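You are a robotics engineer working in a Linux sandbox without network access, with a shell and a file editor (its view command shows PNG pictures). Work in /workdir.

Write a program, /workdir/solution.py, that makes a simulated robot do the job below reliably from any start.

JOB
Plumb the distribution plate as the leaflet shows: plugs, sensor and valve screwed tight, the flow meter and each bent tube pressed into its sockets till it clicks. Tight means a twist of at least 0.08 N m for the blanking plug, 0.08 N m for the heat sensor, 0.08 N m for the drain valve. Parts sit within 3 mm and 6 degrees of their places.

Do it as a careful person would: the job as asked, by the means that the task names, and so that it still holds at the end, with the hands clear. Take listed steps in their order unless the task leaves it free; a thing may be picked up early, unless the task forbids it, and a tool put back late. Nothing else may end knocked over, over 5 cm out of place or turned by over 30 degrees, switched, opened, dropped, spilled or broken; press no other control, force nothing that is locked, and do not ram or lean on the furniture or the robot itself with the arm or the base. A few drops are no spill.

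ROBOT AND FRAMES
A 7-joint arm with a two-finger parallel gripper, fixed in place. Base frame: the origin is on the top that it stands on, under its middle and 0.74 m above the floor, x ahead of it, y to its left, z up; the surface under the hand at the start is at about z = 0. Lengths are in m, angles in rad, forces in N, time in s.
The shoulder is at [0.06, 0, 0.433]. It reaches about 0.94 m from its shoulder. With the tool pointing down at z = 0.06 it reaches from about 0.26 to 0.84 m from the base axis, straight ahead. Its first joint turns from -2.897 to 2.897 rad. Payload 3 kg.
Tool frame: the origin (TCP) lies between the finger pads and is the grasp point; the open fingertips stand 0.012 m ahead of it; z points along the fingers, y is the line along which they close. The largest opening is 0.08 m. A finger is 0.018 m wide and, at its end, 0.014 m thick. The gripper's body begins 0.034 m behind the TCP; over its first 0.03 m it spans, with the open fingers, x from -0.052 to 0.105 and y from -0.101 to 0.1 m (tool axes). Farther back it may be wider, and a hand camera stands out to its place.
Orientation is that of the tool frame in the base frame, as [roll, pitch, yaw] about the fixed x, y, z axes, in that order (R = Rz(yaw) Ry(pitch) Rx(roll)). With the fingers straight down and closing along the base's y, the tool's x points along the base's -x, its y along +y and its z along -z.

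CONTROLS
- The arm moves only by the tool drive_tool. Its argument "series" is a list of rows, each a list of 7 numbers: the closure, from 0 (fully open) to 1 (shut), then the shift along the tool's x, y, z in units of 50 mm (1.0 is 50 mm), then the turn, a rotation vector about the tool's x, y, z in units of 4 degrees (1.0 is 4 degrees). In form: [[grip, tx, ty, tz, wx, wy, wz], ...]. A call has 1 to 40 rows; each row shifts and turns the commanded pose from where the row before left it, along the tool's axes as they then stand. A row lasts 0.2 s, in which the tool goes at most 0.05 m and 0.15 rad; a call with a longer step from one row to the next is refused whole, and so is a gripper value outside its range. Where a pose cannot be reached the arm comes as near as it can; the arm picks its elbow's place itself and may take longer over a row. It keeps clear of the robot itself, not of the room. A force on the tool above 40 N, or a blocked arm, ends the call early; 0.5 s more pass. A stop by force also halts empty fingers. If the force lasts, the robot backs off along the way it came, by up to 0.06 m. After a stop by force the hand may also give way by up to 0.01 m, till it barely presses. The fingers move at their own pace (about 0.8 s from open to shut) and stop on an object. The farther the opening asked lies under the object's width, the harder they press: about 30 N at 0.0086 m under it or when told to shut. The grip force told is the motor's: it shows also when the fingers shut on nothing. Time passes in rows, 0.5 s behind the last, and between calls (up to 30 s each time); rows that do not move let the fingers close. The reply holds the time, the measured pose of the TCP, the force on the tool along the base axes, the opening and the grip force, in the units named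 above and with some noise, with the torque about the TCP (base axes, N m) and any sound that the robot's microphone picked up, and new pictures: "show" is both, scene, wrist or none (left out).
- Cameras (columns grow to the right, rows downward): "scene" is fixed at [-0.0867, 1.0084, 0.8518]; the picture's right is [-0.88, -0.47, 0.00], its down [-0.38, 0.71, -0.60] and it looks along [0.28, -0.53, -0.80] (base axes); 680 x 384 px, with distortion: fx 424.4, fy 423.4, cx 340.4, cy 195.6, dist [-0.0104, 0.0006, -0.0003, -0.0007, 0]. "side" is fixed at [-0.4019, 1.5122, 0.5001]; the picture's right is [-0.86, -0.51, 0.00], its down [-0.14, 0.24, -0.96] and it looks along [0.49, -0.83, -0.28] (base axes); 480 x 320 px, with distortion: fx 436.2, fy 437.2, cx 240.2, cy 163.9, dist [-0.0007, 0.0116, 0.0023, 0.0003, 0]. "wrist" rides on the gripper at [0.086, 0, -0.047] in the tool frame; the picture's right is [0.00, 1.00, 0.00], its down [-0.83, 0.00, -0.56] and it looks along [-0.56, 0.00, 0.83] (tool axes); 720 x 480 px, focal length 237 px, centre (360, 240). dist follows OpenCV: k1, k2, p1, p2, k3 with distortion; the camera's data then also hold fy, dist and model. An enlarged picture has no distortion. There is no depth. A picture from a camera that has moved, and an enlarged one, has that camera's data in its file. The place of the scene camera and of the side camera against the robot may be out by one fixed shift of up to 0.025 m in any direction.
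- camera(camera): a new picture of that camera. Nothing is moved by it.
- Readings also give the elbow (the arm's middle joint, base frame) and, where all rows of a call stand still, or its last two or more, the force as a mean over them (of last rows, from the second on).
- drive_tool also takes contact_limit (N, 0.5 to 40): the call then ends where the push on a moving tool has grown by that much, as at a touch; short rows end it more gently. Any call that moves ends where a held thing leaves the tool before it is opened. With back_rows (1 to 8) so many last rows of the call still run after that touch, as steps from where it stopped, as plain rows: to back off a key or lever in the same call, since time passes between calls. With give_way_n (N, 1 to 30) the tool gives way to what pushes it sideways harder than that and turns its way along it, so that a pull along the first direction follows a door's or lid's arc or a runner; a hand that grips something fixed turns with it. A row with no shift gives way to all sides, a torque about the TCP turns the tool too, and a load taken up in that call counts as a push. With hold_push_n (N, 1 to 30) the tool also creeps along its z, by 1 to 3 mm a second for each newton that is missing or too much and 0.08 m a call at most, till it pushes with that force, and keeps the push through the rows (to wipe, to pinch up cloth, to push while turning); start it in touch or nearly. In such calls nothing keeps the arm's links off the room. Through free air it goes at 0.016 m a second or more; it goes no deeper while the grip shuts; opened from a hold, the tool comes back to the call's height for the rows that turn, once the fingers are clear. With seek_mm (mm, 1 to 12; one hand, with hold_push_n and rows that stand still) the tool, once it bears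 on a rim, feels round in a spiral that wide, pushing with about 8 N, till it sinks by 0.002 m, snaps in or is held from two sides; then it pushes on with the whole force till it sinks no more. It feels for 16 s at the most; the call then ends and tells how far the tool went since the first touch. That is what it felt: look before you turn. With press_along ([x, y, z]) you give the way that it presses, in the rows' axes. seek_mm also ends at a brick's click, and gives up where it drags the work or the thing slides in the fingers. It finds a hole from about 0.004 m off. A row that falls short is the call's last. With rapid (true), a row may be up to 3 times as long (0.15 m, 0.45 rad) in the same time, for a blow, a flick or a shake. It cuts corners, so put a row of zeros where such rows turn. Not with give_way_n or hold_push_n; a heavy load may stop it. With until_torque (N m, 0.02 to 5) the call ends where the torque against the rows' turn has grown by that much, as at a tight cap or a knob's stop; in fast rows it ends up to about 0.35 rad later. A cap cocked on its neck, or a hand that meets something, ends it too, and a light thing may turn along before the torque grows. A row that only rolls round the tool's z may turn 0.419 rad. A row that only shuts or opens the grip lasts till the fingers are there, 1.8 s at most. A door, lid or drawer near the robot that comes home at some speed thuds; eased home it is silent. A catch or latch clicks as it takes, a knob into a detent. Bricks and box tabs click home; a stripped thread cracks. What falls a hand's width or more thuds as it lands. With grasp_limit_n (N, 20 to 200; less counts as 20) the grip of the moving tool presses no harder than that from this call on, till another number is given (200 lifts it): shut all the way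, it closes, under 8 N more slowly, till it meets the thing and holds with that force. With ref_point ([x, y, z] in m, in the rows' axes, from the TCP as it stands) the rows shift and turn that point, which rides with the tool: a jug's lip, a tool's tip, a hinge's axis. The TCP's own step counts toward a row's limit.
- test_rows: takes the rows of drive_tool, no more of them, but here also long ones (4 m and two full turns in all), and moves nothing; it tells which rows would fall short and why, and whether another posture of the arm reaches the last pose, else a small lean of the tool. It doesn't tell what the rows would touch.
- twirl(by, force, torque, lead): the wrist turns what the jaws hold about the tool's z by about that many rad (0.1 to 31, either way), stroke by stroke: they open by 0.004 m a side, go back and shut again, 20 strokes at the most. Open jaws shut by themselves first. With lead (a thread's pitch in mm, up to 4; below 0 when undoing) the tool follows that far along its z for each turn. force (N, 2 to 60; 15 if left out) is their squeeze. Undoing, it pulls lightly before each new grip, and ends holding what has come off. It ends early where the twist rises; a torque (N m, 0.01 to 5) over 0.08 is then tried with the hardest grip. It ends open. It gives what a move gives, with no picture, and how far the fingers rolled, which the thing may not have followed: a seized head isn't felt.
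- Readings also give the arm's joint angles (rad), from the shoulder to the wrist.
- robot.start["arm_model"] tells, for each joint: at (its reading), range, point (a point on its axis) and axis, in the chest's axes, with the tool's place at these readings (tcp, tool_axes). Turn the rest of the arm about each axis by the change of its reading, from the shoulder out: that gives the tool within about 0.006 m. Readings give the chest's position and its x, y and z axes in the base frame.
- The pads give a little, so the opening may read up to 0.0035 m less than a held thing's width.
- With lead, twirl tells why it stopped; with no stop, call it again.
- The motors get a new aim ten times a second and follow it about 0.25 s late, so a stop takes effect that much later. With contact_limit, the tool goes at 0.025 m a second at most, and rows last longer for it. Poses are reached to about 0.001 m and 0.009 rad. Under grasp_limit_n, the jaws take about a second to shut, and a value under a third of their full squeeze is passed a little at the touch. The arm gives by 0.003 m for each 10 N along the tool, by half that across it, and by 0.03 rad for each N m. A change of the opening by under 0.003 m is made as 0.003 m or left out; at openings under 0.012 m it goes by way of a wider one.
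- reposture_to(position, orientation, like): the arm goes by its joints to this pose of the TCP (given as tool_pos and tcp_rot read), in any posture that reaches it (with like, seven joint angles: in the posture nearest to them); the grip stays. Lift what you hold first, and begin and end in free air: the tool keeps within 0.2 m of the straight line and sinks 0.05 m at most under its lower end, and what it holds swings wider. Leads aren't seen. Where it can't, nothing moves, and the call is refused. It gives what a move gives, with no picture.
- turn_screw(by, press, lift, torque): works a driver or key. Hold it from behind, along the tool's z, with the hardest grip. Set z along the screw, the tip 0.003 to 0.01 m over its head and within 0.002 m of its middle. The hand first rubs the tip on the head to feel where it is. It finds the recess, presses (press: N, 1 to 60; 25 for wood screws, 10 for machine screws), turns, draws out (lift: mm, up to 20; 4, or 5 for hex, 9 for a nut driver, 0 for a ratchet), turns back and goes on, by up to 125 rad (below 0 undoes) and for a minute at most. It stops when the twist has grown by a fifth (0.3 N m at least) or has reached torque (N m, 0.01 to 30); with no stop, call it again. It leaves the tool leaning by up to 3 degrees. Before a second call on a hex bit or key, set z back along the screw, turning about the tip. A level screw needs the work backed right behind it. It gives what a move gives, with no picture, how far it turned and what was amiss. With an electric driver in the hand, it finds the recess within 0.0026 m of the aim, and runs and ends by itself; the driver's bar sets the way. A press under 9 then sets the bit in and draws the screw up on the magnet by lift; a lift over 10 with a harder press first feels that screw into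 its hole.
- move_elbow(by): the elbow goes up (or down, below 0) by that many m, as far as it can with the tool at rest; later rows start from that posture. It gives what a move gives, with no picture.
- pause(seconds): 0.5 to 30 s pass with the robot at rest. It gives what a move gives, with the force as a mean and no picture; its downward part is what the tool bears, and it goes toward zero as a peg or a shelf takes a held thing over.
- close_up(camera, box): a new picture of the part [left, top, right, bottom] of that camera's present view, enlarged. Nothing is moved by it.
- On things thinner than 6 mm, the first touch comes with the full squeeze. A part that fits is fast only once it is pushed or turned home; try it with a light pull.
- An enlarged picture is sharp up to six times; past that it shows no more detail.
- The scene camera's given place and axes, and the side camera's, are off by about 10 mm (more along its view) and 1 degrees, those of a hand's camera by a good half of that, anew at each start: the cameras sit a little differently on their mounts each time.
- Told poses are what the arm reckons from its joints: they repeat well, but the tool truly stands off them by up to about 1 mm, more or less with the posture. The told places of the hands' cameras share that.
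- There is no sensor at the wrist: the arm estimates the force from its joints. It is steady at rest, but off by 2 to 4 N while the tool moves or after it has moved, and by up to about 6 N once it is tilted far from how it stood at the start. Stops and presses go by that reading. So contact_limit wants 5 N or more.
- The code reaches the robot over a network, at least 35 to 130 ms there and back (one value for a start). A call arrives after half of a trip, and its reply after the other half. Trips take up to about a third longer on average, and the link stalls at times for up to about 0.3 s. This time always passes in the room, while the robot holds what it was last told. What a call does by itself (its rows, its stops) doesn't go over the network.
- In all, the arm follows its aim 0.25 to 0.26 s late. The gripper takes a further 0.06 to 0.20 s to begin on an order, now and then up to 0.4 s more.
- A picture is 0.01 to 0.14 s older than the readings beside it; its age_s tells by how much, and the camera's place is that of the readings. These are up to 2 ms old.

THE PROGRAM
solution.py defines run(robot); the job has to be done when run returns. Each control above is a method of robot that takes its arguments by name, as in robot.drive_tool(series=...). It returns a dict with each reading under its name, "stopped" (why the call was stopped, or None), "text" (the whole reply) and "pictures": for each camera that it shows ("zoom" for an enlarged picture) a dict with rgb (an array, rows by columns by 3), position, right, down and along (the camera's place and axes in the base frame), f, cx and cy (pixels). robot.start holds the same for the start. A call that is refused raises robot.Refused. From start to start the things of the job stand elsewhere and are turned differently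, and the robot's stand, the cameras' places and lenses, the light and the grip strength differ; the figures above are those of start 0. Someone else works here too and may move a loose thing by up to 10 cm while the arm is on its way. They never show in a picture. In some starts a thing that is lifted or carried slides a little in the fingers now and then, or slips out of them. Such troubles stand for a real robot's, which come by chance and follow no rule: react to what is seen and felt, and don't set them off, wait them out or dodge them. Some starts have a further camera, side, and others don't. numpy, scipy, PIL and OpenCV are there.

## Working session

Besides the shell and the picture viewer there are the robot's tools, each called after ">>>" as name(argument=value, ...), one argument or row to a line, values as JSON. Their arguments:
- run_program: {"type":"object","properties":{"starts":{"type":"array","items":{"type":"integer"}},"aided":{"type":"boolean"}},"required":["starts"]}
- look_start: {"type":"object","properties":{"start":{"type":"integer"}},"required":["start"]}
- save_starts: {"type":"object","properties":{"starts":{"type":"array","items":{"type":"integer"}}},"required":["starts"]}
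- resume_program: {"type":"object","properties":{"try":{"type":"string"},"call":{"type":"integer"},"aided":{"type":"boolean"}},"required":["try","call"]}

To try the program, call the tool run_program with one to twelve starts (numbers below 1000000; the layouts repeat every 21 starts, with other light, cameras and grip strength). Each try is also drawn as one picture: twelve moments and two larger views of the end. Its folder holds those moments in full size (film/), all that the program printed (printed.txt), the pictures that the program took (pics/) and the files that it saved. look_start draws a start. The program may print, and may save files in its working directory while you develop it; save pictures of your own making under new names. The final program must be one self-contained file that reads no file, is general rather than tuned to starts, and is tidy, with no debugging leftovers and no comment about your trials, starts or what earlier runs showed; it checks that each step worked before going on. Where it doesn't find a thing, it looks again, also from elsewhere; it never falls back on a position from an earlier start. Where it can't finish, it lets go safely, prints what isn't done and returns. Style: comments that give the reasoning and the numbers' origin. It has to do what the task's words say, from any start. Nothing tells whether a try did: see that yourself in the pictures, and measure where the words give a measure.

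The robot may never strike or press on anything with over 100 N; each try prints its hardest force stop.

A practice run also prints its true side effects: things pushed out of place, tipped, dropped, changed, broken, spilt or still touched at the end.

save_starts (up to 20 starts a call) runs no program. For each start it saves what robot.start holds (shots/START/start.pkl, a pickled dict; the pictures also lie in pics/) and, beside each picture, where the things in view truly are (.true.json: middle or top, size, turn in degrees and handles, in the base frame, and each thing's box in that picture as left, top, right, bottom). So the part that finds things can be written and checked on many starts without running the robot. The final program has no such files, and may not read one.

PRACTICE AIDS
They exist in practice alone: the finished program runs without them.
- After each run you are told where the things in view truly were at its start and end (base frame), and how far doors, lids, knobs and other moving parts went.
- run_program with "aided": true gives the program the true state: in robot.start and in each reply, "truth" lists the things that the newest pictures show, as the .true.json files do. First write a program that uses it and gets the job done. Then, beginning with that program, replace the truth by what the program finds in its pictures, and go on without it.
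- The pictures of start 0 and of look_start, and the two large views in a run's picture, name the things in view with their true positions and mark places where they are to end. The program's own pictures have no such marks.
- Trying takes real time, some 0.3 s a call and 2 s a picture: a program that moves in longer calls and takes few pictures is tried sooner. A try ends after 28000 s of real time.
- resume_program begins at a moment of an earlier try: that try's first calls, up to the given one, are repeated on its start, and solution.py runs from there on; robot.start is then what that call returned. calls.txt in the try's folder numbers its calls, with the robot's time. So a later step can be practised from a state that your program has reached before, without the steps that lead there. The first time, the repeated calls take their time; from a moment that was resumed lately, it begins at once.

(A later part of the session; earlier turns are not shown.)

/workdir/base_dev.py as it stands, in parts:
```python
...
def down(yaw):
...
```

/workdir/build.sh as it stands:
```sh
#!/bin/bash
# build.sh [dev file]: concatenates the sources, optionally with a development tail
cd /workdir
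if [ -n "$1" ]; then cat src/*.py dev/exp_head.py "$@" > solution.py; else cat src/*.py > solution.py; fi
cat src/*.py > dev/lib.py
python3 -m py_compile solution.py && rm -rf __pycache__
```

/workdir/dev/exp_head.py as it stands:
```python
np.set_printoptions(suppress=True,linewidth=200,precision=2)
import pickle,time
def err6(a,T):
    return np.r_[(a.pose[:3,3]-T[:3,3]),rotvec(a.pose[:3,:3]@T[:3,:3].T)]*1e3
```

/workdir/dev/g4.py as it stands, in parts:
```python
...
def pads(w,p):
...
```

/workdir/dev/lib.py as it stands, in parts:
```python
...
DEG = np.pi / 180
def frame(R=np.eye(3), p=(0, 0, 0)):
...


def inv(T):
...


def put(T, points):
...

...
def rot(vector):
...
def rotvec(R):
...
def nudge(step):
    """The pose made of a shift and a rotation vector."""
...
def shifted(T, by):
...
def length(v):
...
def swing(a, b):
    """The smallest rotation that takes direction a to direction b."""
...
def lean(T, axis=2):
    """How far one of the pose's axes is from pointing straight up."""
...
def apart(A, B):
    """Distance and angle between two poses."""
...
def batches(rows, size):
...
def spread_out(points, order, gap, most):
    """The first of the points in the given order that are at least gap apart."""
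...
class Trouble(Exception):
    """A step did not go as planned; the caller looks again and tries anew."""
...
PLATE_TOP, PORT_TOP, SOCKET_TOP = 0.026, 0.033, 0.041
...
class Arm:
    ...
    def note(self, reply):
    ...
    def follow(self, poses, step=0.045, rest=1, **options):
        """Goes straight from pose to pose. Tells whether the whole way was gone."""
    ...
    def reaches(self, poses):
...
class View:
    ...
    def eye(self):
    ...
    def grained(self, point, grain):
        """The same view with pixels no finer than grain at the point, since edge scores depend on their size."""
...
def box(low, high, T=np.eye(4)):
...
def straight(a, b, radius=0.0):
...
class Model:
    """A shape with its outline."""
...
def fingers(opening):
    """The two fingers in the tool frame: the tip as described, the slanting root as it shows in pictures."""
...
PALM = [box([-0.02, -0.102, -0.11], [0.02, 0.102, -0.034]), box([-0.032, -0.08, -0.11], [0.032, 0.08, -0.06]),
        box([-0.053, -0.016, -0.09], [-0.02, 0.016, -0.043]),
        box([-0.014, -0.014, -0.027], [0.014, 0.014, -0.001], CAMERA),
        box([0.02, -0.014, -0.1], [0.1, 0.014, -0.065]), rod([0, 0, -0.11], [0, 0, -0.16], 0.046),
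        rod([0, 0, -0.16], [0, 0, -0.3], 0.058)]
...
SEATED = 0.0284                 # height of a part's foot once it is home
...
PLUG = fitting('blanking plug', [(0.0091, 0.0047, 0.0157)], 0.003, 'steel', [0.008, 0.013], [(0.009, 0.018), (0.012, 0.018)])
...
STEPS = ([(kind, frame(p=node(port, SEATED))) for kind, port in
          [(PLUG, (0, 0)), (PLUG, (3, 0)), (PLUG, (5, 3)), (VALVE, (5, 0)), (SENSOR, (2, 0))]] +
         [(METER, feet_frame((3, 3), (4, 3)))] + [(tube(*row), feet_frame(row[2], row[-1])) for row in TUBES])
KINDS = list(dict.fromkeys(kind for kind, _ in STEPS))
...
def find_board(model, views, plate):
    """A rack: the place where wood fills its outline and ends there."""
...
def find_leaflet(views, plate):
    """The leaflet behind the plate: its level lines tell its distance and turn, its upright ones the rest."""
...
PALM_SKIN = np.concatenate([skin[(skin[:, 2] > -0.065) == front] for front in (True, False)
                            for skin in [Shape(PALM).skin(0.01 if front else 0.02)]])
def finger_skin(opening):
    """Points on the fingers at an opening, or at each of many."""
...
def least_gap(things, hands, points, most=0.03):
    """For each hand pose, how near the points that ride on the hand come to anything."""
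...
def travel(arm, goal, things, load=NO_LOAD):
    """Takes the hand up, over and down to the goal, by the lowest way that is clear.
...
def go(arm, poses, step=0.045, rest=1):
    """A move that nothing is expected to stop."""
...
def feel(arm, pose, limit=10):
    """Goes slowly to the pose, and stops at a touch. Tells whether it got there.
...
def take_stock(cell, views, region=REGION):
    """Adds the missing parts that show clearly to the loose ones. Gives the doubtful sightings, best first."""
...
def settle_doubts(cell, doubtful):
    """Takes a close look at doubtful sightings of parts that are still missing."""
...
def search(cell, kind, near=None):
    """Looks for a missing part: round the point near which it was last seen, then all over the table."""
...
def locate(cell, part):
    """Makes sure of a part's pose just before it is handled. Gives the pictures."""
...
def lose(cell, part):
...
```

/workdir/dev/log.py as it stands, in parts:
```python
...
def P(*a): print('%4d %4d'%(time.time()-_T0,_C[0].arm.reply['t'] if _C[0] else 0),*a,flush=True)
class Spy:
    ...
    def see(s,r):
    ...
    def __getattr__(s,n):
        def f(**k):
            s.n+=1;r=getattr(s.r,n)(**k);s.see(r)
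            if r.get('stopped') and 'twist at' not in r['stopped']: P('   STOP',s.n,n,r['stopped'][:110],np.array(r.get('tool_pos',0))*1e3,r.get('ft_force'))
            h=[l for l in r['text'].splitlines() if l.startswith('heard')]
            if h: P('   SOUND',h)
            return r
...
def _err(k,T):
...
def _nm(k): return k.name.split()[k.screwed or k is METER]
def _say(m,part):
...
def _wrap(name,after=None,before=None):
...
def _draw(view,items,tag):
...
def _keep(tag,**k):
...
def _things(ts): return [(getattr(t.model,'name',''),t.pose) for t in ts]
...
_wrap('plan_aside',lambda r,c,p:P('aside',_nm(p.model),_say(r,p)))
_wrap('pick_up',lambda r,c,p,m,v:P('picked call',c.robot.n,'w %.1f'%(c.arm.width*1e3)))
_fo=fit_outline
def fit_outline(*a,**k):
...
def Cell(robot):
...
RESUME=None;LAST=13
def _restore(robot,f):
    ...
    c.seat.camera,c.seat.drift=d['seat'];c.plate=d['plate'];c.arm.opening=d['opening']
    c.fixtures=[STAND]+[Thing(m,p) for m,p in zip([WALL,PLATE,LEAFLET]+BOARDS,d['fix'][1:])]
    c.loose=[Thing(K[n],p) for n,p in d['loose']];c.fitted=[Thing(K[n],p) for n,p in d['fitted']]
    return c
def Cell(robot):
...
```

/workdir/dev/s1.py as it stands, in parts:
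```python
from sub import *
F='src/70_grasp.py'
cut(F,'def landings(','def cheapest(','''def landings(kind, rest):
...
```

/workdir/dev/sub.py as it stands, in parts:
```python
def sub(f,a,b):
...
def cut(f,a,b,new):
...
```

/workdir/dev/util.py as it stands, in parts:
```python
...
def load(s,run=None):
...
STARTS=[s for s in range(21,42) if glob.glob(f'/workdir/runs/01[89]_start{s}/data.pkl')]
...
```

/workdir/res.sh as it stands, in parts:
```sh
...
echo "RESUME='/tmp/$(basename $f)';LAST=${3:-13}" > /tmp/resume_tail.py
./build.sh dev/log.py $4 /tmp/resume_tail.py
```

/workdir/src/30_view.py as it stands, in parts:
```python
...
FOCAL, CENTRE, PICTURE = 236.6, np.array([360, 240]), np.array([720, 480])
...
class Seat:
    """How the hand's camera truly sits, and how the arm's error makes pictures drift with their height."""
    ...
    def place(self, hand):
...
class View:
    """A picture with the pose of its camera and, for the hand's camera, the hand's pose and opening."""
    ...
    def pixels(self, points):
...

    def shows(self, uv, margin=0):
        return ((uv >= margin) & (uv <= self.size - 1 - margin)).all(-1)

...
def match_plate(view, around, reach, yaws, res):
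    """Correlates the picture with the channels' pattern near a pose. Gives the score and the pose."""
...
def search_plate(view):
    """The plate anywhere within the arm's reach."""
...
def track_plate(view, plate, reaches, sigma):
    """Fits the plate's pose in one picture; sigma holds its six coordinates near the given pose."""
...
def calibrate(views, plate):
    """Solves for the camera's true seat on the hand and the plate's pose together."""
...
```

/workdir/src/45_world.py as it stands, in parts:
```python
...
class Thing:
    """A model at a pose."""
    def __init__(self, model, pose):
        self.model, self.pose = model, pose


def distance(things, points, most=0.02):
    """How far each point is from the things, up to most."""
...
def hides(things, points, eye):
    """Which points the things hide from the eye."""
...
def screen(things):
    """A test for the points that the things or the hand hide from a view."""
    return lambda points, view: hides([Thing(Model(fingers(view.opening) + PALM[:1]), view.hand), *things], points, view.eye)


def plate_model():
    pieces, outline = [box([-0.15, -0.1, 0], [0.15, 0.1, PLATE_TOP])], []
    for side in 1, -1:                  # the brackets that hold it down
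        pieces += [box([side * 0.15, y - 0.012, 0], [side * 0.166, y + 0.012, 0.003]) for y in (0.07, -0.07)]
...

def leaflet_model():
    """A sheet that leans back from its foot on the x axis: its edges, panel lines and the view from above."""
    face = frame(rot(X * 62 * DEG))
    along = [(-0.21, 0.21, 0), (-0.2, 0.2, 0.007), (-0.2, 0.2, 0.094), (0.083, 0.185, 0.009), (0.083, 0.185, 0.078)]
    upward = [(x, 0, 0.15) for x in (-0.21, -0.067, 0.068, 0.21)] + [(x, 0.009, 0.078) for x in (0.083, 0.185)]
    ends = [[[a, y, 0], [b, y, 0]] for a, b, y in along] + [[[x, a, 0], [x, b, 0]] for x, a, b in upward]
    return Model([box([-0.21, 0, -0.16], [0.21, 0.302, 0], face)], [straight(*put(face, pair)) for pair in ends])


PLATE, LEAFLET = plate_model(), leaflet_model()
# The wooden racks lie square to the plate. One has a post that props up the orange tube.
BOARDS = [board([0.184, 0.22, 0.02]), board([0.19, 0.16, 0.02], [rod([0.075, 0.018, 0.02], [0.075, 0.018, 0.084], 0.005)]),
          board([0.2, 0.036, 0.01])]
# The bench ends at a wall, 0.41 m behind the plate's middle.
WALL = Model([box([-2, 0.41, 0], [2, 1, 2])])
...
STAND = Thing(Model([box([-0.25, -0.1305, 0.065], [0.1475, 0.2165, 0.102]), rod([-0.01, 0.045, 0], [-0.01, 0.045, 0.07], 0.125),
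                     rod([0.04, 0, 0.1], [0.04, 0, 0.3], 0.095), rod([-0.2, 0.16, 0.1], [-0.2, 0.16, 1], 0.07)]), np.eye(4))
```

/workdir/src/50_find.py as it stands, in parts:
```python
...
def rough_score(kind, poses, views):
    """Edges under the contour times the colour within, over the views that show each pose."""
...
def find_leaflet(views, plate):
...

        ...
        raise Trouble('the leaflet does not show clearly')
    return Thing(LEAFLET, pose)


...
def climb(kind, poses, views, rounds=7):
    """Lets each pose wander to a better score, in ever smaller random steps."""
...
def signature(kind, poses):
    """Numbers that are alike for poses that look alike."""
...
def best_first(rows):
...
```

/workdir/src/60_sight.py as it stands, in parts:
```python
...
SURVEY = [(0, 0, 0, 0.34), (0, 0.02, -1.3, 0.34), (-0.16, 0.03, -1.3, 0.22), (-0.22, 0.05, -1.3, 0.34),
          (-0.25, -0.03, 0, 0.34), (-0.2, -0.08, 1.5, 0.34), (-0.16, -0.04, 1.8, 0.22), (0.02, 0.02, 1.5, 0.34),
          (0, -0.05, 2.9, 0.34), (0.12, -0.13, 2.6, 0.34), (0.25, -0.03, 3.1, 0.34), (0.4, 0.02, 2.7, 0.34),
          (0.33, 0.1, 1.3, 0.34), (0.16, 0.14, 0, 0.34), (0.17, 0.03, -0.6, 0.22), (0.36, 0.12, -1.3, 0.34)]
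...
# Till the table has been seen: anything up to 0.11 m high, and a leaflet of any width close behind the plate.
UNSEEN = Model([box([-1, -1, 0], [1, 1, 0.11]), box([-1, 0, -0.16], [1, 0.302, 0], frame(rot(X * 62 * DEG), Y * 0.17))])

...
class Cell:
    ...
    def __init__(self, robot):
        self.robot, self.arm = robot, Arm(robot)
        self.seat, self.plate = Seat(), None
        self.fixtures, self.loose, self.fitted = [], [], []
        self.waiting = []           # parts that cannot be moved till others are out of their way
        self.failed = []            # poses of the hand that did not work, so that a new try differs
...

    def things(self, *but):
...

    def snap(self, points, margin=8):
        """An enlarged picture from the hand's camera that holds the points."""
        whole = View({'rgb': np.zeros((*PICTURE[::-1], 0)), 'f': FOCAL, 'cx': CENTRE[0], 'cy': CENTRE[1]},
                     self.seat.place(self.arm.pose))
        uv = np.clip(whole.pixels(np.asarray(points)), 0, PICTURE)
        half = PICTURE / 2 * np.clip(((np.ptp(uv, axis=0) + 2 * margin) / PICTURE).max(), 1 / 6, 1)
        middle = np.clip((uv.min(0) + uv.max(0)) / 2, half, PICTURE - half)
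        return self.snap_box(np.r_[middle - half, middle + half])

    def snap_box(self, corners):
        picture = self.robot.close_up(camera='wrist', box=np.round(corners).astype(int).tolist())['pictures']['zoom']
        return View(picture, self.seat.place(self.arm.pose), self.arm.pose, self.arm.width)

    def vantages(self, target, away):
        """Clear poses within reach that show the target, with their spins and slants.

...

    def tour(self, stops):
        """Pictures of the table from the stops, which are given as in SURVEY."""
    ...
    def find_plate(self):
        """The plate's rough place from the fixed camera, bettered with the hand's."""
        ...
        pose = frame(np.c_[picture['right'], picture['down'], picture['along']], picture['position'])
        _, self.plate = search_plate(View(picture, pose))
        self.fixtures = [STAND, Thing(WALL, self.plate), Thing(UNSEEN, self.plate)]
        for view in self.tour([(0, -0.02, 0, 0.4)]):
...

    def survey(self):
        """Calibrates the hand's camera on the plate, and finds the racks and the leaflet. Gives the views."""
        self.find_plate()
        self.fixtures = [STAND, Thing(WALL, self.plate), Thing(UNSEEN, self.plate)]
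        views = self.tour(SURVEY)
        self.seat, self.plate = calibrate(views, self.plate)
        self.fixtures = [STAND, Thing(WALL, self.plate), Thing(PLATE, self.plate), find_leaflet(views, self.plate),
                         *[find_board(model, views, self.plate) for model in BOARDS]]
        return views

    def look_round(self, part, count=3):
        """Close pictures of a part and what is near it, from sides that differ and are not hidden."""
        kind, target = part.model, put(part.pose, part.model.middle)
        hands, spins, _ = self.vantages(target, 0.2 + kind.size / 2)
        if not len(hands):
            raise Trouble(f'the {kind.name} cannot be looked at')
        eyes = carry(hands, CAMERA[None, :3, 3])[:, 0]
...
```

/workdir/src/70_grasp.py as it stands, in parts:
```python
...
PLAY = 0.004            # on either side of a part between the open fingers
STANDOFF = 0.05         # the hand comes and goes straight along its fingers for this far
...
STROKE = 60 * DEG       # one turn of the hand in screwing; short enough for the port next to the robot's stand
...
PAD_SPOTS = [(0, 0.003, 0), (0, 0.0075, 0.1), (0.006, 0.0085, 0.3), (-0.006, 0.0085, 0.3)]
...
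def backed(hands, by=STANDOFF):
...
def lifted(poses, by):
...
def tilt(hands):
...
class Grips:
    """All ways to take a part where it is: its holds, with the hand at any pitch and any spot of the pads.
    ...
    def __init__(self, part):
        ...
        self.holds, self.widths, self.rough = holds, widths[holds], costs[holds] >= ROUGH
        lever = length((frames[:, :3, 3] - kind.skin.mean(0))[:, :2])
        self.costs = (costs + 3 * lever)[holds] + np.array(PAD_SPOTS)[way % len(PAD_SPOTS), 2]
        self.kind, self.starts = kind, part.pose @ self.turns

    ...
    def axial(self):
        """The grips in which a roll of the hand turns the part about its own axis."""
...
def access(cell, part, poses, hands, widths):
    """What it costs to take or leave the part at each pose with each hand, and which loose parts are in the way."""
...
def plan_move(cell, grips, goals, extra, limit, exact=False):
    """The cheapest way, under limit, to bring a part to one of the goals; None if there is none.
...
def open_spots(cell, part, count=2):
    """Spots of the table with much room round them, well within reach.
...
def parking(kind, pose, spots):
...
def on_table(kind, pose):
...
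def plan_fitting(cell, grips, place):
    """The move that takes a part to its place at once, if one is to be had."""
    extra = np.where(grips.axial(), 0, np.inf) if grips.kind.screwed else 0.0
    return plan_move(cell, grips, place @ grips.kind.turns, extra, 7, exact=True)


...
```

```bash
cd /workdir; cat dev/sub.py; cat > /tmp/ed.py <<'E'
import sys; sys.path.insert(0,'/workdir/dev')
from sub import *
# the fixed camera
sub('src/30_view.py','''    def shows(self, uv, margin=0):''','''    def box_round(self, points, margin):
        """The part of the picture, of the same shape, that holds the points; pictures are sharp up to six times."""
        uv = np.clip(self.pixels(np.asarray(points)), 0, self.size)
        half = self.size / 2 * np.clip(((np.ptp(uv, axis=0) + 2 * margin) / self.size).max(), 1 / 6, 1)
        middle = np.clip((uv.min(0) + uv.max(0)) / 2, half, self.size - half)
        return np.round(np.r_[middle - half, middle + half]).astype(int).tolist()

    def shows(self, uv, margin=0):''')
open('/workdir/src/30_view.py','a').write('''

def calibrate_fixed(views, plate):
    """The fixed camera's true pose, from the picture that shows most of the plate; None if none shows enough."""
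    most, pose = 100, None
    for view in views:
        _, guess = match_plate(view, plate, 0.08, np.arange(-4, 5) * DEG, 0.002)
        seen, marks = track_plate(view, guess, (5, 3, 2), np.array([0.02] * 3 + [0.03] * 3))
        if marks is not None and len(marks[0]) > most:
            most, pose = len(marks[0]), plate @ inv(seen) @ view.pose
    return pose
''')
sub('src/45_world.py','''    """A test for the points that the things or the hand hide from a view."""
    return lambda points, view: hides([Thing(Model(fingers(view.opening) + PALM[:1]), view.hand), *things], points, view.eye)
''','''    """A test for the points that the things or the hand hide from a view."""
    def hidden(points, view):
        on_hand = length(view.eye - view.hand[:3, 3]) < 0.12        # then the camera's own box is not in the way
        return hides([Thing(Model(fingers(view.opening) + PALM[:1 if on_hand else None]), view.hand), *things], points, view.eye)

    return hidden
''')
sub('src/45_world.py','''    return Model([box([-0.21, 0, -0.16], [0.21, 0.302, 0], face)], [straight(*put(face, pair)) for pair in ends])
''','''    # The body that the hand keeps off is 4 mm wider on each side, since the sheet's side edges show poorly.
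    return Model([box([-0.214, 0, -0.16], [0.214, 0.302, 0], face)], [straight(*put(face, pair)) for pair in ends])
''')
cut('src/60_sight.py','    def snap(self, points','    def vantages','''    def snap(self, points, margin=8):
        """An enlarged picture from the hand's camera that holds the points."""
        blank = {'rgb': np.zeros((*PICTURE[::-1], 0)), 'f': FOCAL, 'cx': CENTRE[0], 'cy': CENTRE[1]}
        return self.snap_box(View(blank, self.seat.place(self.arm.pose)).box_round(points, margin))

    def snap_box(self, corners):
        picture = self.robot.close_up(camera='wrist', box=corners)['pictures']['zoom']
        return View(picture, self.seat.place(self.arm.pose), self.arm.pose, self.arm.width)

    def snap_from_afar(self, points, margin=8):
        """An enlarged picture from the fixed camera that holds the points."""
        picture = self.robot.close_up(camera='scene', box=self.scene.box_round(points, margin))['pictures']['zoom']
        return View(picture, self.scene.pose, self.arm.pose, self.arm.width)

''')
sub('src/60_sight.py','''        _, self.plate = search_plate(View(picture, pose))
''','''        self.scene = View(picture, pose)
        _, self.plate = search_plate(self.scene)
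''')
sub('src/60_sight.py','''        self.seat, self.plate = Seat(), None
''','''        self.seat, self.plate = Seat(), None
        self.scene, self.scene_known = None, False      # the fixed camera's view, and whether its pose is calibrated
''')
cut('src/60_sight.py','    def survey(self)','    def look_round','''    def survey(self):
        """Calibrates both cameras on the plate, and finds the racks and the leaflet. Gives the views."""
        self.find_plate()
        self.fixtures = [STAND, Thing(WALL, self.plate), Thing(UNSEEN, self.plate)]
        views, from_afar = [], []
        for stops in batches(SURVEY, 4):    # at one of these times the arm is out of the fixed camera's way
            views += self.tour(stops)
            from_afar.append(self.snap_from_afar(put(self.plate, PLATE.outline[:, :3]), 20))
        self.seat, self.plate = calibrate(views, self.plate)
        if (pose := calibrate_fixed(from_afar, self.plate)) is not None:
            self.scene.pose, self.scene_known = pose, True
        self.fixtures = [STAND, Thing(WALL, self.plate), Thing(PLATE, self.plate), find_leaflet(views, self.plate),
                         *[find_board(model, views, self.plate) for model in BOARDS]]
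        return views

''')
E
python3 /tmp/ed.py; ./build.sh; cat > dev/x2.py <<'E'
from util import *
# leaflet against truth
for s in STARTS:
    d,c=load(s);t=[t for f in glob.glob(f'/workdir/shots/{s}/**/*.true.json',recursive=True)+glob.glob(f'/workdir/shots/{s-21}/**/*.true.json',recursive=True) for t in (lambda j:j['things'] if isinstance(j,dict) else j)(json.load(open(f))) if t['name']=='leaflet'][0]
    print(s,put(inv(c.fixtures[3].pose),t['centre'])*1e3,t['size'])
E
cd dev; python3 x2.py
```

```text
def sub(f,a,b):
    f='/workdir/'+f;s=open(f).read();assert a in s,(f,a);open(f,'w').write(s.replace(a,b))
def cut(f,a,b,new):
    f='/workdir/'+f;s=open(f).read();i=s.index(a);j=s.index(b,i) if b else len(s);open(f,'w').write(s[:i]+new+s[j:])
21 [  0.21  92.19 133.32] [0.42, 0.193, 0.265]
22 [  0.85  92.97 133.02] [0.42, 0.193, 0.265]
23 [  2.42  95.23 132.85] [0.42, 0.193, 0.265]
24 [  0.32  93.87 133.19] [0.42, 0.193, 0.265]
25 [  0.93  91.84 132.93] [0.42, 0.193, 0.265]
26 [ -0.02  91.44 133.4 ] [0.42, 0.193, 0.265]
27 [  1.53  93.76 132.44] [0.42, 0.193, 0.265]Traceback (most recent call last):
  File "/workdir/dev/x2.py", line 4, in <module>
    d,c=load(s);t=[t for f in glob.glob(f'/workdir/shots/{s}/**/*.true.json',recursive=True)+glob.glob(f'/workdir/shots/{s-21}/**/*.true.json',recursive=True) for t in (lambda j:j['things'] if isinstance(j,dict) else j)(json.load(open(f))) if t['name']=='leaflet'][0]
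                  ~~~~~~~~~~~~~~~~~~~~~~~~~~~~~~~~~~~~~~~~~~~~~~~~~~~~~~~~~~~~~~~~~~~~~~~~~~~~~~~~~~~~~~~~~~~~~~~~~~~~~~~~~~~~~~~~~~~~~~~~~~~~~~~~~~~~~~~~~~~~~~~~~~~~~~~~~~~~~~~~~~~~~~~~~~~~~~~~~~~~~~~~~~~~~~~~~~~~~~~~~~~~~~~~~~~~~~~~~~~~~~~~~~~~~~~~~~~~~~~~~~~~~~^^^
IndexError: list index out of range
```

```bash
cd /workdir; cat > /tmp/ed.py <<'E'
import sys; sys.path.insert(0,'/workdir/dev')
from sub import *
sub('src/45_world.py','''    # The body that the hand keeps off is 4 mm wider on each side, since the sheet's side edges show poorly.
    return Model([box([-0.214, 0, -0.16], [0.214, 0.302, 0], face)], [straight(*put(face, pair)) for pair in ends])
''','''    return Model([box([-0.21, 0, -0.16], [0.21, 0.302, 0], face)], [straight(*put(face, pair)) for pair in ends])
''')
sub('src/45_world.py','''    face = frame(rot(X * 62 * DEG))
    along =''','''    along =''')
sub('src/45_world.py','''def leaflet_model():''','''LEAFLET_FACE = frame(rot(X * 62 * DEG))


def leaflet_model():''')
sub('src/45_world.py','0.302, 0], face)], [straight(*put(face, pair))','0.302, 0], LEAFLET_FACE)], [straight(*put(LEAFLET_FACE, pair))')
sub('src/45_world.py','''PLATE, LEAFLET = plate_model(), leaflet_model()
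''','''PLATE, LEAFLET = plate_model(), leaflet_model()
# What the hand keeps off is 4 mm larger than the sheet, whose edges show poorly and whose stand juts out.
LEAFLET_BODY = Model([box([-0.214, -0.004, -0.16], [0.214, 0.306, 0.004], LEAFLET_FACE)])
''')
sub('src/50_find.py','return Thing(LEAFLET, pose)','return Thing(LEAFLET_BODY, pose)')
sub('src/60_sight.py','frame(rot(X * 62 * DEG), Y * 0.17)','shifted(LEAFLET_FACE, Y * 0.17)')
sub('src/45_world.py','''        self.model, self.pose = model, pose
''','''        self.model, self.pose = model, pose
        self.troubles = 0           # how often handling it went wrong
''')
sub('dev/util.py','PLATE,LEAFLET]','PLATE,LEAFLET_BODY]')
sub('dev/log.py','PLATE,LEAFLET]','PLATE,LEAFLET_BODY]')
sub('src/70_grasp.py','''        lever = length((frames[:, :3, 3] - kind.skin.mean(0))[:, :2])
        self.costs = (costs + 3 * lever)[holds] + np.array(PAD_SPOTS)[way % len(PAD_SPOTS), 2]
''','''        self.levers = length((frames[holds, :3, 3] - kind.skin.mean(0))[:, :2])
        self.costs = costs[holds] + 3 * self.levers + np.array(PAD_SPOTS)[way % len(PAD_SPOTS), 2]
''')
sub('src/70_grasp.py','''    extra = np.where(grips.axial(), 0, np.inf) if grips.kind.screwed else 0.0
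    return plan_move(cell, grips, place @ grips.kind.turns, extra, 7, exact=True)
''','''    # A long tube that is pushed near one end does not click, and has to be gripped again.
    extra = np.where(grips.axial(), 0, np.inf) if grips.kind.screwed else np.minimum(grips.levers / 0.07, 0.8) ** 2
    return plan_move(cell, grips, place @ grips.kind.turns, extra, 7, exact=True)


def plan_pressing(cell, part):
    """A grip near the middle of a part that stands in its sockets already."""
    grips = Grips(part)
    return plan_move(cell, grips, part.pose[None], 20 * grips.levers, 7)
''')
E
python3 /tmp/ed.py
cat > src/80_work.py <<'E'

# ------------------------------------------------------------------------------------------------
# Taking and leaving parts
# ------------------------------------------------------------------------------------------------

GIVE = 0.0003           # m for each N that the arm gives along the tool
# Between the pads a part can slide and roll, but hardly shift across or swivel; in the frame of its hold.
SLIP = np.array([0.003, 0.0005, 0.003, 8 * DEG, 4 * DEG, 0.5 * DEG])


class Load:
    """A part in the fingers, with its pose in the tool frame and its width as the fingers read it."""

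    def __init__(self, part, grip, pose, width):
        self.part, self.kind, self.grip, self.pose, self.width = part, part.model, grip, pose, width

    @property
    def skin(self):
        return put(self.pose, self.kind.skin[::3])


def check_hold(cell):
    """Notes where the held part is now, or that it is gone."""
    arm, load = cell.arm, cell.load
    load.part.pose = arm.pose @ load.pose
    if arm.width < 0.005:
        cell.load = None
        lose(cell, load.part)
        raise Trouble(f'the {load.kind.name} is not in the fingers')


def last_look(cell, part, move, views):
    """Sees from the standoff that the part is still there, and takes out the arm's error at this posture."""
    kind = part.model
    views = views + [cell.snap(put(part.pose, kind.skin), 40).grained(put(part.pose, kind.middle), 0.0005)]
    sigma = np.array([0.0015] * 3 + [0.0003 / kind.size] * 3)
    pose, found, seen = fit_outline(kind, part.pose, views, screen(cell.things(part)), sigma, 0.0012, 0.0008, move.grip.hold)
    if seen[-1] > 3 and found[-1] / seen[-1] < 0.4 * found[:-1].sum() / seen[:-1].sum():
        raise Trouble(f'the {kind.name} has been moved')
    point = put(move.turn, move.grip.hold[:3, 3])
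    part.pose = shifted(part.pose, put(pose, point) - put(part.pose, point))


def take(cell, part, move, views):
    """Closes the fingers on the part with the move's grip."""
    arm, kind, grip = cell.arm, part.model, move.grip
    arm.grip(grip.width + 2 * PLAY)
    cell.failed.append(part.pose @ move.turn @ grip.hand)       # till the move has worked
    travel(arm, backed(cell.failed[-1]), cell.things())
    last_look(cell, part, move, views)
    hand = part.pose @ move.turn @ grip.hand
    if not arm.reaches([hand]):
        raise Trouble(f'the {kind.name} is out of reach')
    go(arm, [backed(hand, 0.035)])
    if feel(arm, backed(hand, 0.003)):
        feel(arm, hand)
    # A hand that stopped short will do as long as the pads, which end at z = 0.012, still cover the hold.
    pose = shifted(inv(grip.hand), put(inv(arm.pose), hand[:3, 3]) * [1, 0, 1])
    if put(pose, grip.hold[:3, 3])[2] > 0.0105 or apart(arm.pose, hand)[0] > 0.006:
        raise Trouble(f'the fingers met something on their way to the {kind.name}')
    arm.grip(0)
    cell.load = Load(part, grip, pose, arm.width)
    check_hold(cell)
    if not grip.rough and abs(arm.width - grip.width + 0.0007) > 0.003:
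        let_go(cell)
        raise Trouble(f'the fingers did not close squarely on the {kind.name}')


def lift_off(cell):
    """Lifts the held part clear of what it stood in. Tells whether it came free; else it is left as it was."""
    start = cell.arm.pose
    free = feel(cell.arm, lifted(start, 0.03), 12)
    if not free and cell.arm.width > 0.005:
        feel(cell.arm, start)
    check_hold(cell)
    return free


def let_go(cell):
    """Opens the fingers round the part, and draws them back."""
    arm, load = cell.arm, cell.load
    load.part.pose, cell.load = arm.pose @ load.pose, None
    arm.grip(max(load.width, load.grip.width) + 2 * PLAY)
    if not feel(arm, backed(arm.pose, 0.035)):
        raise Trouble('the fingers are caught')
    go(arm, [backed(arm.pose, STANDOFF - 0.035)])


def relax(arm, idle):
    """Takes the push off, so that the hand does not spring down when it opens."""
    for _ in range(4):
        push = arm.force[2] - idle[2]
        if push < 4:
            break
        go(arm, [lifted(arm.pose, GIVE * (push - 1))], rest=2)


def carry_to(cell, goal, height):
    """Brings the held part to a height over the goal."""
    try:
        travel(cell.arm, lifted(goal, height) @ inv(cell.load.pose), cell.things(cell.load.part), cell.load.skin)
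    finally:
        check_hold(cell)


def second_view(cell, part, error=np.eye(4)):
    """The part as the fixed camera sees it, in a list that is empty if that camera could not be calibrated.

    The hand's camera sees a held tube edge-on, and so cannot tell how far it has slid along the pads.
    error takes the plate's true pose to the one that it seems to have from the hand.
    """
    if not cell.scene_known:
        return []
    view = cell.snap_from_afar(put(part.pose, part.model.skin))
    view.pose = error @ view.pose
    return [view]


def fit_in_hand(cell, views, wobble):
    """Finds the held part's pose anew, also where it has slid by more than a fit reaches. Gives its score."""
    load, hand = cell.load, cell.arm.pose
    kind, hold = load.kind, load.grip.hold
    views = [view.grained(hand[:3, 3], 0.00025) for view in views]

    def fitted(pose, trust):
        pose, found, seen = fit_outline(kind, pose, views, screen(cell.fitted), SLIP, 0.0015, wobble, hold)
        return trust * found.sum() / (seen.sum() + 3), pose

    slips = np.random.default_rng(0).normal(size=(2500, 6)) * SLIP * np.linspace(0.3, 2, 2500)[:, None]
    poses = hand @ load.pose @ hold @ np.array([nudge(slip) for slip in slips]) @ inv(hold)
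    poses, scores = climb(kind, poses[np.argsort(-rough_score(kind, poses, views))[:30]], views)
    others = poses[spread_out(signature(kind, poses), np.argsort(-scores), 0.002, 3)]
    score, pose = best_first([fitted(hand @ load.pose, 1)] + [fitted(pose, 0.9) for pose in others])[0]
    load.pose = inv(hand) @ pose
    check_hold(cell)
    return score


def set_down(cell, goal):
    """Puts the held part down on the table, about at the goal."""
    arm, load = cell.arm, cell.load
    carry_to(cell, goal, 0.025)
    if not load.grip.rough:
        fit_in_hand(cell, second_view(cell, load.part) + [cell.snap(put(load.part.pose, load.kind.skin))], 0.001)
    hand = goal @ inv(load.pose)
    if least_gap(cell.things(load.part), [hand], np.r_[PALM_SKIN, finger_skin(load.width + 2 * PLAY)])[0] < 0:
        hand = goal @ load.grip.hand        # the part has slid too far for the hand to make up for it
    feel(arm, lifted(hand, 0.012))
    arm.follow([], rest=3)
    idle = arm.force
    feel(arm, hand, 7)
    check_hold(cell)
    relax(arm, idle)
    let_go(cell)


# ------------------------------------------------------------------------------------------------
# Fitting parts
# ------------------------------------------------------------------------------------------------

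LEAD = 0.001337         # of the threads, measured over their three turns
TIGHT = 0.15            # N m; nearly twice the least that counts as tight, and the threads bear it
PRESS = 28              # N; push fits need 24 N at most, and the force reading is off by up to 4 N
HOME = 0.0015           # half of what the job allows; seated parts show within 0.5 mm


def mouth(kind):
    """The height of the holes' rims over a seated part's feet."""
    return (PORT_TOP if kind.screwed else SOCKET_TOP) - SEATED


def look_at_place(cell, part, place):
    """Pictures of the part and its place, and the place as it shows from the hand, with the arm's error in it."""
    # The spacing of the next sockets tells the plate's distance.
    around = put(place, part.model.feet)[:, None] + np.r_[np.eye(3)[:2], -np.eye(3)[:2]] * 0.045
    view = cell.snap(np.r_[put(part.pose, part.model.skin), around.reshape(-1, 3)])
    sigma = np.array([0.001, 0.001, 0.0006, 0.004, 0.004, 0.004])
    plate, found, seen = fit_outline(PLATE, cell.plate, [view], screen(cell.fitted + cell.loose), sigma, 0.0015,
                                     pivot=inv(cell.plate) @ place)
    if found[0] < 0.2 * seen[0]:
        raise Trouble('the plate does not show clearly')
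    error = plate @ inv(cell.plate)
    return second_view(cell, part, error) + [view], error @ place


def aim(cell, place):
    """Looks at the held part over its place. Gives the pose of the hand that puts it there."""
    load = cell.load
    check_hold(cell)
    views, goal = look_at_place(cell, load.part, place)
    if fit_in_hand(cell, views, 0.0002) < 0.2:
        raise Trouble(f'the {load.kind.name} does not show clearly in the fingers')
    hand = goal @ inv(load.pose)
    if load.kind.screwed:           # the hand stays upright, since it is to turn about its own axis
        if tilt(load.pose) > 8 * DEG:
            raise Trouble(f'the {load.kind.name} sits askew in the fingers')
        hand = shifted(place @ load.grip.hand, goal[:3, 3] - (place @ load.grip.hand @ load.pose)[:3, 3])
    points = np.r_[PALM_SKIN, finger_skin(load.width + 0.004)]
    if least_gap(cell.things(load.part), [hand], points)[0] < -0.001 or not cell.arm.reaches([hand]):
        raise Trouble(f'the {load.kind.name} has slid too far in the fingers')
    return hand


def steer(arm, load, hand, heights):
    """Lowers the part to the heights over the hand's goal in turn. Gives how far its feet are off at the end.

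    Joints that stand still stick, so errors are best taken out on the way down.
    """
    for height in heights:
        go(arm, [lifted(hand, height)], 0.004, rest=2)
    feet = put(load.pose, load.kind.feet)
    return length((put(arm.pose, feet) - put(hand, feet))[:, :2]).max()


def bear_down(cell, idle, force, done=lambda: False):
    """Lowers the hand in steps worth 4 N till it pushes with the force, or done() holds. Tells which."""
    for _ in range(30):
        if done():
            return True
        if cell.arm.force[2] - idle[2] > force:
            break
        go(cell.arm, [lifted(cell.arm.pose, -4 * GIVE)], rest=2)
        check_hold(cell)
    return False


def lower_in(cell, place):
    """Sets the held part's feet into their holes. Gives the force that the idle hand reads."""
    arm, load = cell.arm, cell.load
    rim = mouth(load.kind)
    carry_to(cell, place, rim + 0.022)
    steer(arm, load, aim(cell, place), rim + np.array([0.012, 0.008]))
    for _ in range(4):
        hand = aim(cell, place)
        for _ in range(3):
            if steer(arm, load, hand, rim + np.array([0.005, 0.003, 0.0015])) < 0.0004:
                break
        idle = arm.force

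        def under(height):
            return arm.pose[2, 3] - hand[2, 3] < height

        if load.kind.screwed:       # its thread meets the port's 0.3 mm under the rim
            bear_down(cell, idle, 4, lambda: under(rim - 0.002))
            if under(rim + 0.0008):
                return idle
        else:                       # its feet slide down to 3 mm over their seats
            if not bear_down(cell, idle, 12, lambda: under(0.005)):
                relax(arm, idle)
                arm.follow([], rest=5, hold_push_n=10, seek_mm=3, press_along=(-arm.pose[2, :3]).tolist())
                check_hold(cell)
            if under(0.007):
                return idle
        relax(arm, idle)
        go(arm, [lifted(hand, rim + 0.008)], 0.004, rest=2)
    raise Trouble(f'the {load.kind.name} does not go into its holes')


def turn(cell, way):
    """Screws the held part in (way 1) or out (-1), stroke by stroke. Gives why the last stroke was stopped."""
    arm, start, turned = cell.arm, cell.arm.pose, 0.0
    for _ in range(round(4.5 * 2 * np.pi / STROKE)):        # the threads have three turns
        reply = arm.note(cell.robot.twirl(by=way * STROKE, lead=way * LEAD * 1000, torque=TIGHT))
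        arm.opening, turned = arm.width, turned + abs(reply['fingers rolled'])
        if reply['stopped']:
            return reply['stopped']
        go(arm, [lifted(start, -way * LEAD * turned / 2 / np.pi)], rest=2)
    return ''


def screw_in(cell):
    """Screws the held part in. Tells whether it came tight."""
    return 'twist' in turn(cell, 1)


def press_in(cell, idle):
    """Presses the held part down till it clicks. Tells whether it did, or else withstands a light pull."""
    arm = cell.arm
    fast = bear_down(cell, idle, PRESS, lambda: any('snap' in sound for sound in arm.sounds))
    relax(arm, idle)
    if not fast:
        start = arm.pose
        go(arm, [lifted(start, 0.003)], rest=3)
        fast = arm.pose[2, 3] - start[2, 3] < 0.0012 and arm.force[2] - idle[2] < -3
        go(arm, [lifted(arm.pose, -0.003)], rest=2)
    return fast


def height_over_seat(cell, part, place):
    """How high the part's feet stand over their seats; endless if it does not show there."""
    part.pose = place
    views, goal = look_at_place(cell, part, place)
    views = [view.grained(goal[:3, 3], 0.00025) for view in views]
    sigma = np.array([0.0002, 0.0002, 0.003, 0.01, 0.02, 0.002])
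    fits = [fit_outline(part.model, lifted(goal, rise), views, screen(cell.things(part)), sigma, 0.0015, 0.0002)
            for rise in (0, 0.003)]
    score, pose = best_first([(found.sum() / (seen.sum() + 3), pose) for pose, found, seen in fits])[0]
    return put(inv(goal) @ pose, part.model.feet)[:, 2].max() if score > 0.25 else np.inf


def in_its_holes(part, place):
    feet = put(part.pose, part.model.feet)[:, None] - put(place, part.model.feet)
    return length(feet).min(1).max() < mouth(part.model) + 0.001 and lean(part.pose) < 10 * DEG


def advance(cell, part, place):
    """Makes one move toward fitting the part. Tells whether it is fitted now."""
    arm, cell.waiting = cell.arm, []
    views = locate(cell, part)
    begun = in_its_holes(part, place)
    move = begun and (plan_fitting(cell, Grips(part), place) if part.model.screwed else plan_pressing(cell, part))
    move, last = (move, True) if move else plan_step(cell, part, place)
    while move.blockers:
        cell.waiting.append(part)
        part, begun, last = max(move.blockers, key=lambda thing: thing.model.size), False, False
        views = locate(cell, part)
        move = plan_aside(cell, part)
    take(cell, part, move, views)
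    arm.sounds.clear()
    idle = arm.force
    # A thread that has not caught is lifted and aimed anew; a part that stands in its sockets is only pressed.
    if not (begun and last and not part.model.screwed) and lift_off(cell):
        cell.failed.pop()
        if not last:
            set_down(cell, move.goal)
            return False
        idle = lower_in(cell, move.goal)
    elif not begun:
        let_go(cell)
        raise Trouble(f'the {part.model.name} is caught')
    fast = screw_in(cell) if part.model.screwed else press_in(cell, idle)
    let_go(cell)
    if not fast:
        raise Trouble(f"the {part.model.name} did not {'come tight' if part.model.screwed else 'click'}")
    if height_over_seat(cell, part, move.goal) > HOME:
        raise Trouble(f'the {part.model.name} does not sit at its place')
    cell.loose.remove(part)
    cell.fitted.append(part)
    return True


# ------------------------------------------------------------------------------------------------
# The job
# ------------------------------------------------------------------------------------------------


def clear_hand(cell):
    """Puts down what the hand still holds, in the rest that is nearest to how it is held, and draws back."""
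    arm, load = cell.arm, cell.load
    if load:
        arm.grip(0)
        check_hold(cell)
        lift_off(cell)
        kind, now = load.kind, load.part.pose
        rest = max(kind.rests, key=lambda rest: rest[2, :3] @ now[2, :3])
        poses = [now @ frame(swing(rest[2, :3], now[2, :3])), now]
        goals = np.concatenate([parking(kind, on_table(kind, pose), open_spots(cell, load.part, 3)) for pose in poses])
        costs, blockers = access(cell, load.part, goals, goals @ inv(load.pose), np.full(len(goals), load.width))
        costs += 10 * np.array([len(some) for some in blockers]) + (np.arange(len(goals)) >= len(goals) / 2)
        load.grip = load.grip._replace(hand=inv(load.pose))
        set_down(cell, goals[np.argmin(costs)])
    elif least_gap(cell.things(), [arm.pose], finger_skin(arm.width))[0] < 0.02:
        feel(arm, backed(arm.pose, 0.04))


def persist(cell, action, tries):
    """Repeats the action till it tells of success, and clears the hand after any trouble."""
    troubled = False
    for _ in range(tries):
        try:
            if troubled:
                clear_hand(cell)
            troubled = False
            if action():
                return True
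        except (Trouble, cell.robot.Refused) as trouble:
            print(f'Trying again, since {trouble}.')
            troubled = True
    return False


def look_over_table(cell):
    settle_doubts(cell, take_stock(cell, cell.survey()))
    return True


def work_on(cell, kind, place):
    """Finds a part of the kind and advances it by one move. Tells whether it is fitted now."""
    while cell.lost:
        part = cell.lost.pop()
        search(cell, part.model, put(part.pose, part.model.middle))
    parts = [part for part in cell.loose if part.model is kind]
    if not parts:
        search(cell, kind)
        return False
    part = min(parts, key=lambda part: (not in_its_holes(part, place), part.troubles // 2, lean(part.pose)))
    part.troubles += 1
    fitted = advance(cell, part, place)
    part.troubles -= 1
    return fitted


def withdraw(cell):
    clear_hand(cell)
    cell.arm.follow([lifted(cell.arm.pose, 0.1)])
    return True


def run(robot):
    cell = Cell(robot)
    if persist(cell, lambda: look_over_table(cell), 3):
        for kind, place in STEPS:
            if not persist(cell, lambda: work_on(cell, kind, cell.plate @ place), 16):
                break
    persist(cell, lambda: withdraw(cell), 3)
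    left = [kind.name for kind, _ in STEPS[len(cell.fitted):]]
    print('Not done: ' + ', '.join(left) + '.' if left else 'All parts are fitted.')
E
./build.sh; cat > dev/x3.py <<'E'
from util import *
K={k.name:k for k in KINDS}
for k in KINDS: print(k.name,[int(lean(r)/DEG) for r in k.rests])
E
cd dev; python3 x3.py; grep -rh "stopped\b" ../runs/02[0-6]*/printed.txt | cut -c1-260 | sed 's/[0-9.-]\+//g' | sort | uniq -c | sort -rn | head
```

```text
blanking plug [0, 56, 90, 180]
drain valve [0, 87, 180]
heat sensor [0, 90, 180]
flow meter [0, 70, 70, 78, 78, 90, 90, 135]
blue tube [0, 90, 90, 180]
white tube [0, 90, 90, 180]
red tube [0, 90, 90, 180]
green tube [0, 90, 90, 180]
gold tube [0, 90, 90, 180]
silver tube [0, 90, 90, 180]
orange tube [64, 81, 90, 113, 113, 132, 144, 150]
      2   r  z  tilt  [           ] [  ] stopped in row : the force on the tool passed its limit at  N (the readings are from after the stop); the commanded pose is now the measured one 
      2      STOP  drive_tool stopped in row : the force on the tool changed by as much as was asked; the commanded pose now lies on the ro [      ] [, , ]
      1 stopped: the jaws are shut, and hold nothing
      1      STOP  drive_tool stopped in row : the force on the tool changed by as much as was asked; the commanded pose now lies on the ro [   ] [, , ]
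      1      STOP  drive_tool stopped in row : the force on the tool changed by as much as was asked; the commanded pose now lies on the ro [    ] [, , ]
      1      STOP  drive_tool stopped in row : the force on the tool changed by as much as was asked; the commanded pose now lies on the r [      ] [, , ]
```

```bash
cd /workdir; mkdir -p cache; cat > /tmp/ed.py <<'E'
import sys; sys.path.insert(0,'/workdir/dev')
from sub import *
cut('dev/log.py',"_wrap('pick_up'",None,'''_wrap('plan_pressing',lambda r,c,p:P('pressing',_nm(p.model),r and _say(r,p)))
_wrap('take',lambda r,c,p,m,v:P('took call',c.robot.n,'w %.1f'%(c.arm.width*1e3),'short',(c.load.pose@m.grip.hand)[:3,3]*1e3))
_wrap('lift_off',lambda r,c:r or P('CAUGHT'))
_fo=fit_outline
def fit_outline(*a,**k):
    r=_fo(*a,**k);who=sys._getframe(1).f_code.co_name
    if who=='last_look': P('  hover',r[1]/(r[2]+1e-9),r[2].round(),(r[0][:3,3]-a[1][:3,3])*1e3);_draw(a[2][-1],[(a[0],r[0],a[3])],'hover')
    if who=='fitted': _FITS.append(r)
    return r
import sys,os
_FITS=[]
def _b(c,v,w): c._was=c.load.pose.copy();_FITS.clear()
def _a(r,c,vs,w):
    l=c.load;d=inv(l.grip.hold)@l.grip.hand@l.pose@l.grip.hold;i=int(np.argmin([abs(f[0]-l.part.pose).max() for f in _FITS]))
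    P('  inhand %.2f #%d'%(r,i),_FITS[i][1]/(_FITS[i][2]+1e-9),_FITS[i][2].round(),'shift',(d[:3,3]*1e3).round(1),'rot',(rotvec(d[:3,:3])/DEG).round(1),_err(l.kind,l.part.pose))
    _keep('hand',views=[pack(v) for v in vs],kind=l.kind.name,grip=tuple(l.grip),was=c._was,now=l.pose,plate=c.plate,truth=c.robot.truth,fitted=_things(c.fitted))
    for j,v in enumerate(vs): _draw(v,[(l.kind,l.part.pose,screen(c.fitted))],'hand%d'%j)
_wrap('fit_in_hand',_a,_b)
def _a(r,c,p,pl):
    c._seen=r
    if VERBOSE: P('  place',(r[1][:3,3]-pl[:3,3])*1e3,rotvec(r[1][:3,:3]@pl[:3,:3].T)/DEG)
_wrap('look_at_place',_a)
_wrap('steer',lambda r,a,l,h,hs:VERBOSE and P('  steer %.2f'%(r*1e3),err6(a,lifted(h,hs[-1])),a.force))
_wrap('bear_down',lambda r,c,z,f,*d:P('  bear',f,r,c.arm.force-z,'z %.1f'%(c.load.part.pose[2,3]*1e3-28.4)))
_wrap('turn',lambda r,c,w:P('  turn',w,r[:60],'rolled %.1f'%(c.robot.rolled/2/np.pi)),lambda c,w:setattr(c.robot,'rolled',0))
def _a(r,c,p,pl):
    P('SEAT',_nm(p.model),'%.1f'%(r*1e3),_err(p.model,pl),'call',c.robot.n)
    for j,v in enumerate(c._seen[0]): _draw(v,[(p.model,c._seen[1],screen(c.things(p)))],'seat%d'%j)
_wrap('height_over_seat',_a)
_wrap('set_down',lambda r,c,g:P('set down, call',c.robot.n))
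_wrap('search',None,lambda c,k,near=None:P('search',_nm(k),near))
_wrap('calibrate_fixed',lambda r,vs,pl:P('scene',None if r is None else ((r[:3,3]-vs[0].eye)*1e3,rotvec(r[:3,:3]@vs[0].pose[:3,:3].T)/DEG)))
def pack(v):
    return dict(rgb=cv2.imencode('.png',v.rgb)[1],f=v.f,cx=v.centre[0]+.5,cy=v.centre[1]+.5,hand=v.hand,opening=v.opening,pose=v.pose)
def _state(c):
    return dict(seat=(c.seat.camera,c.seat.drift),plate=c.plate,fix=[f.pose for f in c.fixtures],loose=_things(c.loose),fitted=_things(c.fitted),opening=c.arm.opening,start=c._start,scene=pack(c.scene),known=c.scene_known)
_wrap('advance',None,lambda c,*a:_keep('cell',**_state(c)))
def _load(c,d):
    K={k.name:k for k in KINDS};s=d['scene']
    c.seat.camera,c.seat.drift=d['seat'];c.plate=d['plate'];c.scene=View({**s,'rgb':cv2.imdecode(s['rgb'],1)},s['pose']);c.scene_known=d['known']
    c.fixtures=[STAND]+[Thing(m,p) for m,p in zip([WALL,PLATE,LEAFLET_BODY]+BOARDS,d['fix'][1:])]
    c.loose=[Thing(K[n],p) for n,p in d['loose']];c.fitted=[Thing(K[n],p) for n,p in d['fitted']]
_Cell=Cell;RESUME=None;ONLY={};VERBOSE=False;USE_CACHE=True
def Cell(robot):
    sp=Spy(robot);d=RESUME and pickle.load(open(RESUME,'rb'))
    if d: sp.start=d['start'];sp.n=int(RESUME.split('/')[-1][1:5])
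    c=_C[0]=_Cell(sp);c._start={k:v for k,v in sp.start.items() if k!='pictures'}
    if d: c.arm.note(robot.start);c.arm.opening=d['opening'];_load(c,d)
    else: c._key='/workdir/cache/%s.pkl'%'_'.join('%.4f'%x for x in robot.start['pictures']['scene']['position'])
    L=pickle.load(open('/workdir/dev/layouts.pkl','rb'));c.layout=min(L,key=lambda k:abs(np.array(L[k])-c._start['joint angles']).max())
    P('layout',c.layout)
    return c
_look=look_over_table
def look_over_table(c):
    if RESUME: return True
    if USE_CACHE and os.path.exists(c._key): _load(c,pickle.load(open(c._key,'rb')));return True
    _look(c)
    try: pickle.dump(_state(c),open(c._key,'wb'))
    except OSError: pass
    return True
_work=work_on
def work_on(c,kind,place):
    i=int(np.argmin([abs(c.plate@p-place).max() for k,p in STEPS]))
    if c.layout in ONLY and i not in ONLY[c.layout] or RESUME and any(abs(f.pose[:3,3]-place[:3,3]).max()<1e-3 for f in c.fitted): return True
    return _work(c,kind,place)
_persist=persist
def persist(c,action,tries):
    def f():
        try: return action()
        except Exception as e:
            P('EXC call',c.robot.n,type(e).__name__,[fr.name for fr in traceback.extract_tb(e.__traceback__) if fr.name not in('f','<lambda>')][2:]);raise
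    return _persist(c,f,tries)
import traceback
''')
sub('dev/log.py',"s.n+=1;r=getattr(s.r,n)(**k);s.see(r)","s.n+=1;r=getattr(s.r,n)(**k);s.see(r)\n            if n=='twirl': s.rolled+=r['fingers rolled']\n            if 'seek_mm' in k: P('   SEEK',r['text'][:900].replace('\\n',' | '))")
sub('dev/log.py',"r['stopped'][:110]","r['stopped'].replace('the force on the tool changed by as much as was asked','touch')[:90].split(';')[0]")
sub('dev/log.py',"if h: P('   SOUND',h)","if h and h!=['heard: snap']: P('   SOUND',s.n,h)")
E
python3 /tmp/ed.py; cat > dev/x4.py <<'E'
from util import *
L={}
for s in range(21):
    f=glob.glob(f'/workdir/shots/{s}/start.pkl')+glob.glob(f'/workdir/shots/{s+21}/start.pkl')
    L[s]=pickle.load(open(f[0],'rb'))['joint angles'] if f else load(s+21)[0]['start']['joint angles']
print(np.array(list(L.values())));pickle.dump(L,open('layouts.pkl','wb'))
E
cd dev; python3 x4.py
```

```text
[[ 0.9  -0.03  0.02  2.57  0.    0.61  0.93]
 [ 1.38  0.04  0.    2.28  0.    0.82  1.38]
 [ 1.16 -0.29  0.02  2.66  0.01  0.78  1.18]
 [ 0.35 -0.12  0.04  2.62  0.01  0.65  0.38]
 [ 0.54  0.15  0.    2.37  0.    0.63  0.54]
 [-1.31  0.04 -0.    2.23  0.    0.87 -1.32]
 [ 1.25 -0.04  0.03  2.5   0.    0.68  1.28]
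 [ 1.15 -0.15  0.04  2.75  0.01  0.54  1.18]
 [ 0.05 -0.06  0.    2.54  0.    0.66  0.05]
 [ 1.69 -0.02  0.01  2.46  0.    0.69  1.7 ]
 [ 0.31 -0.21 -0.5   2.61 -0.15  0.72 -0.07]
 [ 0.7  -0.36  0.02  2.65  0.01  0.85  0.71]
 [ 1.07 -0.2   0.04  2.71  0.01  0.63  1.1 ]
 [-1.12  0.14  0.81  2.38 -0.17  0.67 -0.18]
 [-1.18 -0.4   0.    2.75  0.    0.79 -1.18]
 [-0.38 -0.12 -0.04  2.62 -0.01  0.64 -0.41]
 [-0.46 -0.02 -0.01  2.58  0.    0.58 -0.47]
 [-0.67 -0.12 -0.02  2.54 -0.    0.73 -0.69]
 [ 1.39 -0.3   0.48  2.57  0.18  0.84  1.73]
 [ 1.37 -0.36  0.04  2.71  0.02  0.79  1.39]
 [ 0.06 -0.26  0.03  2.57  0.01  0.84  0.09]]
```

```bash
cd /workdir; cat > dev/hard.py <<'E'
_w2=_work
def _work(c,kind,place):
    if kind is PLUG and not c.fitted:
        for p in c.loose:
            if p.model is PLUG and lean(p.pose)<.2 and any(lean(q.pose)>.2 for q in c.loose if q.model is PLUG) : p.troubles=20
    return _w2(c,kind,place)
E
cat > /tmp/t.py <<'E'
ONLY={20:[0,7,8,12],0:[5],5:[12],12:[5],6:[0,5],11:[0,3,12]};VERBOSE=True
_aim=aim;_N={}
def aim(c,place):
    h=_aim(c,place);k=c.load.kind
    if c.layout==20 and k.colour in('steel','white'):
        _N[k]=_N.get(k,0)+1
        if _N[k]==2: P('OFFSET');return shifted(h,place[:3,0]*0.0022)
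    return h
E
./build.sh dev/log.py dev/hard.py /tmp/t.py
```

```text
(no output)
```

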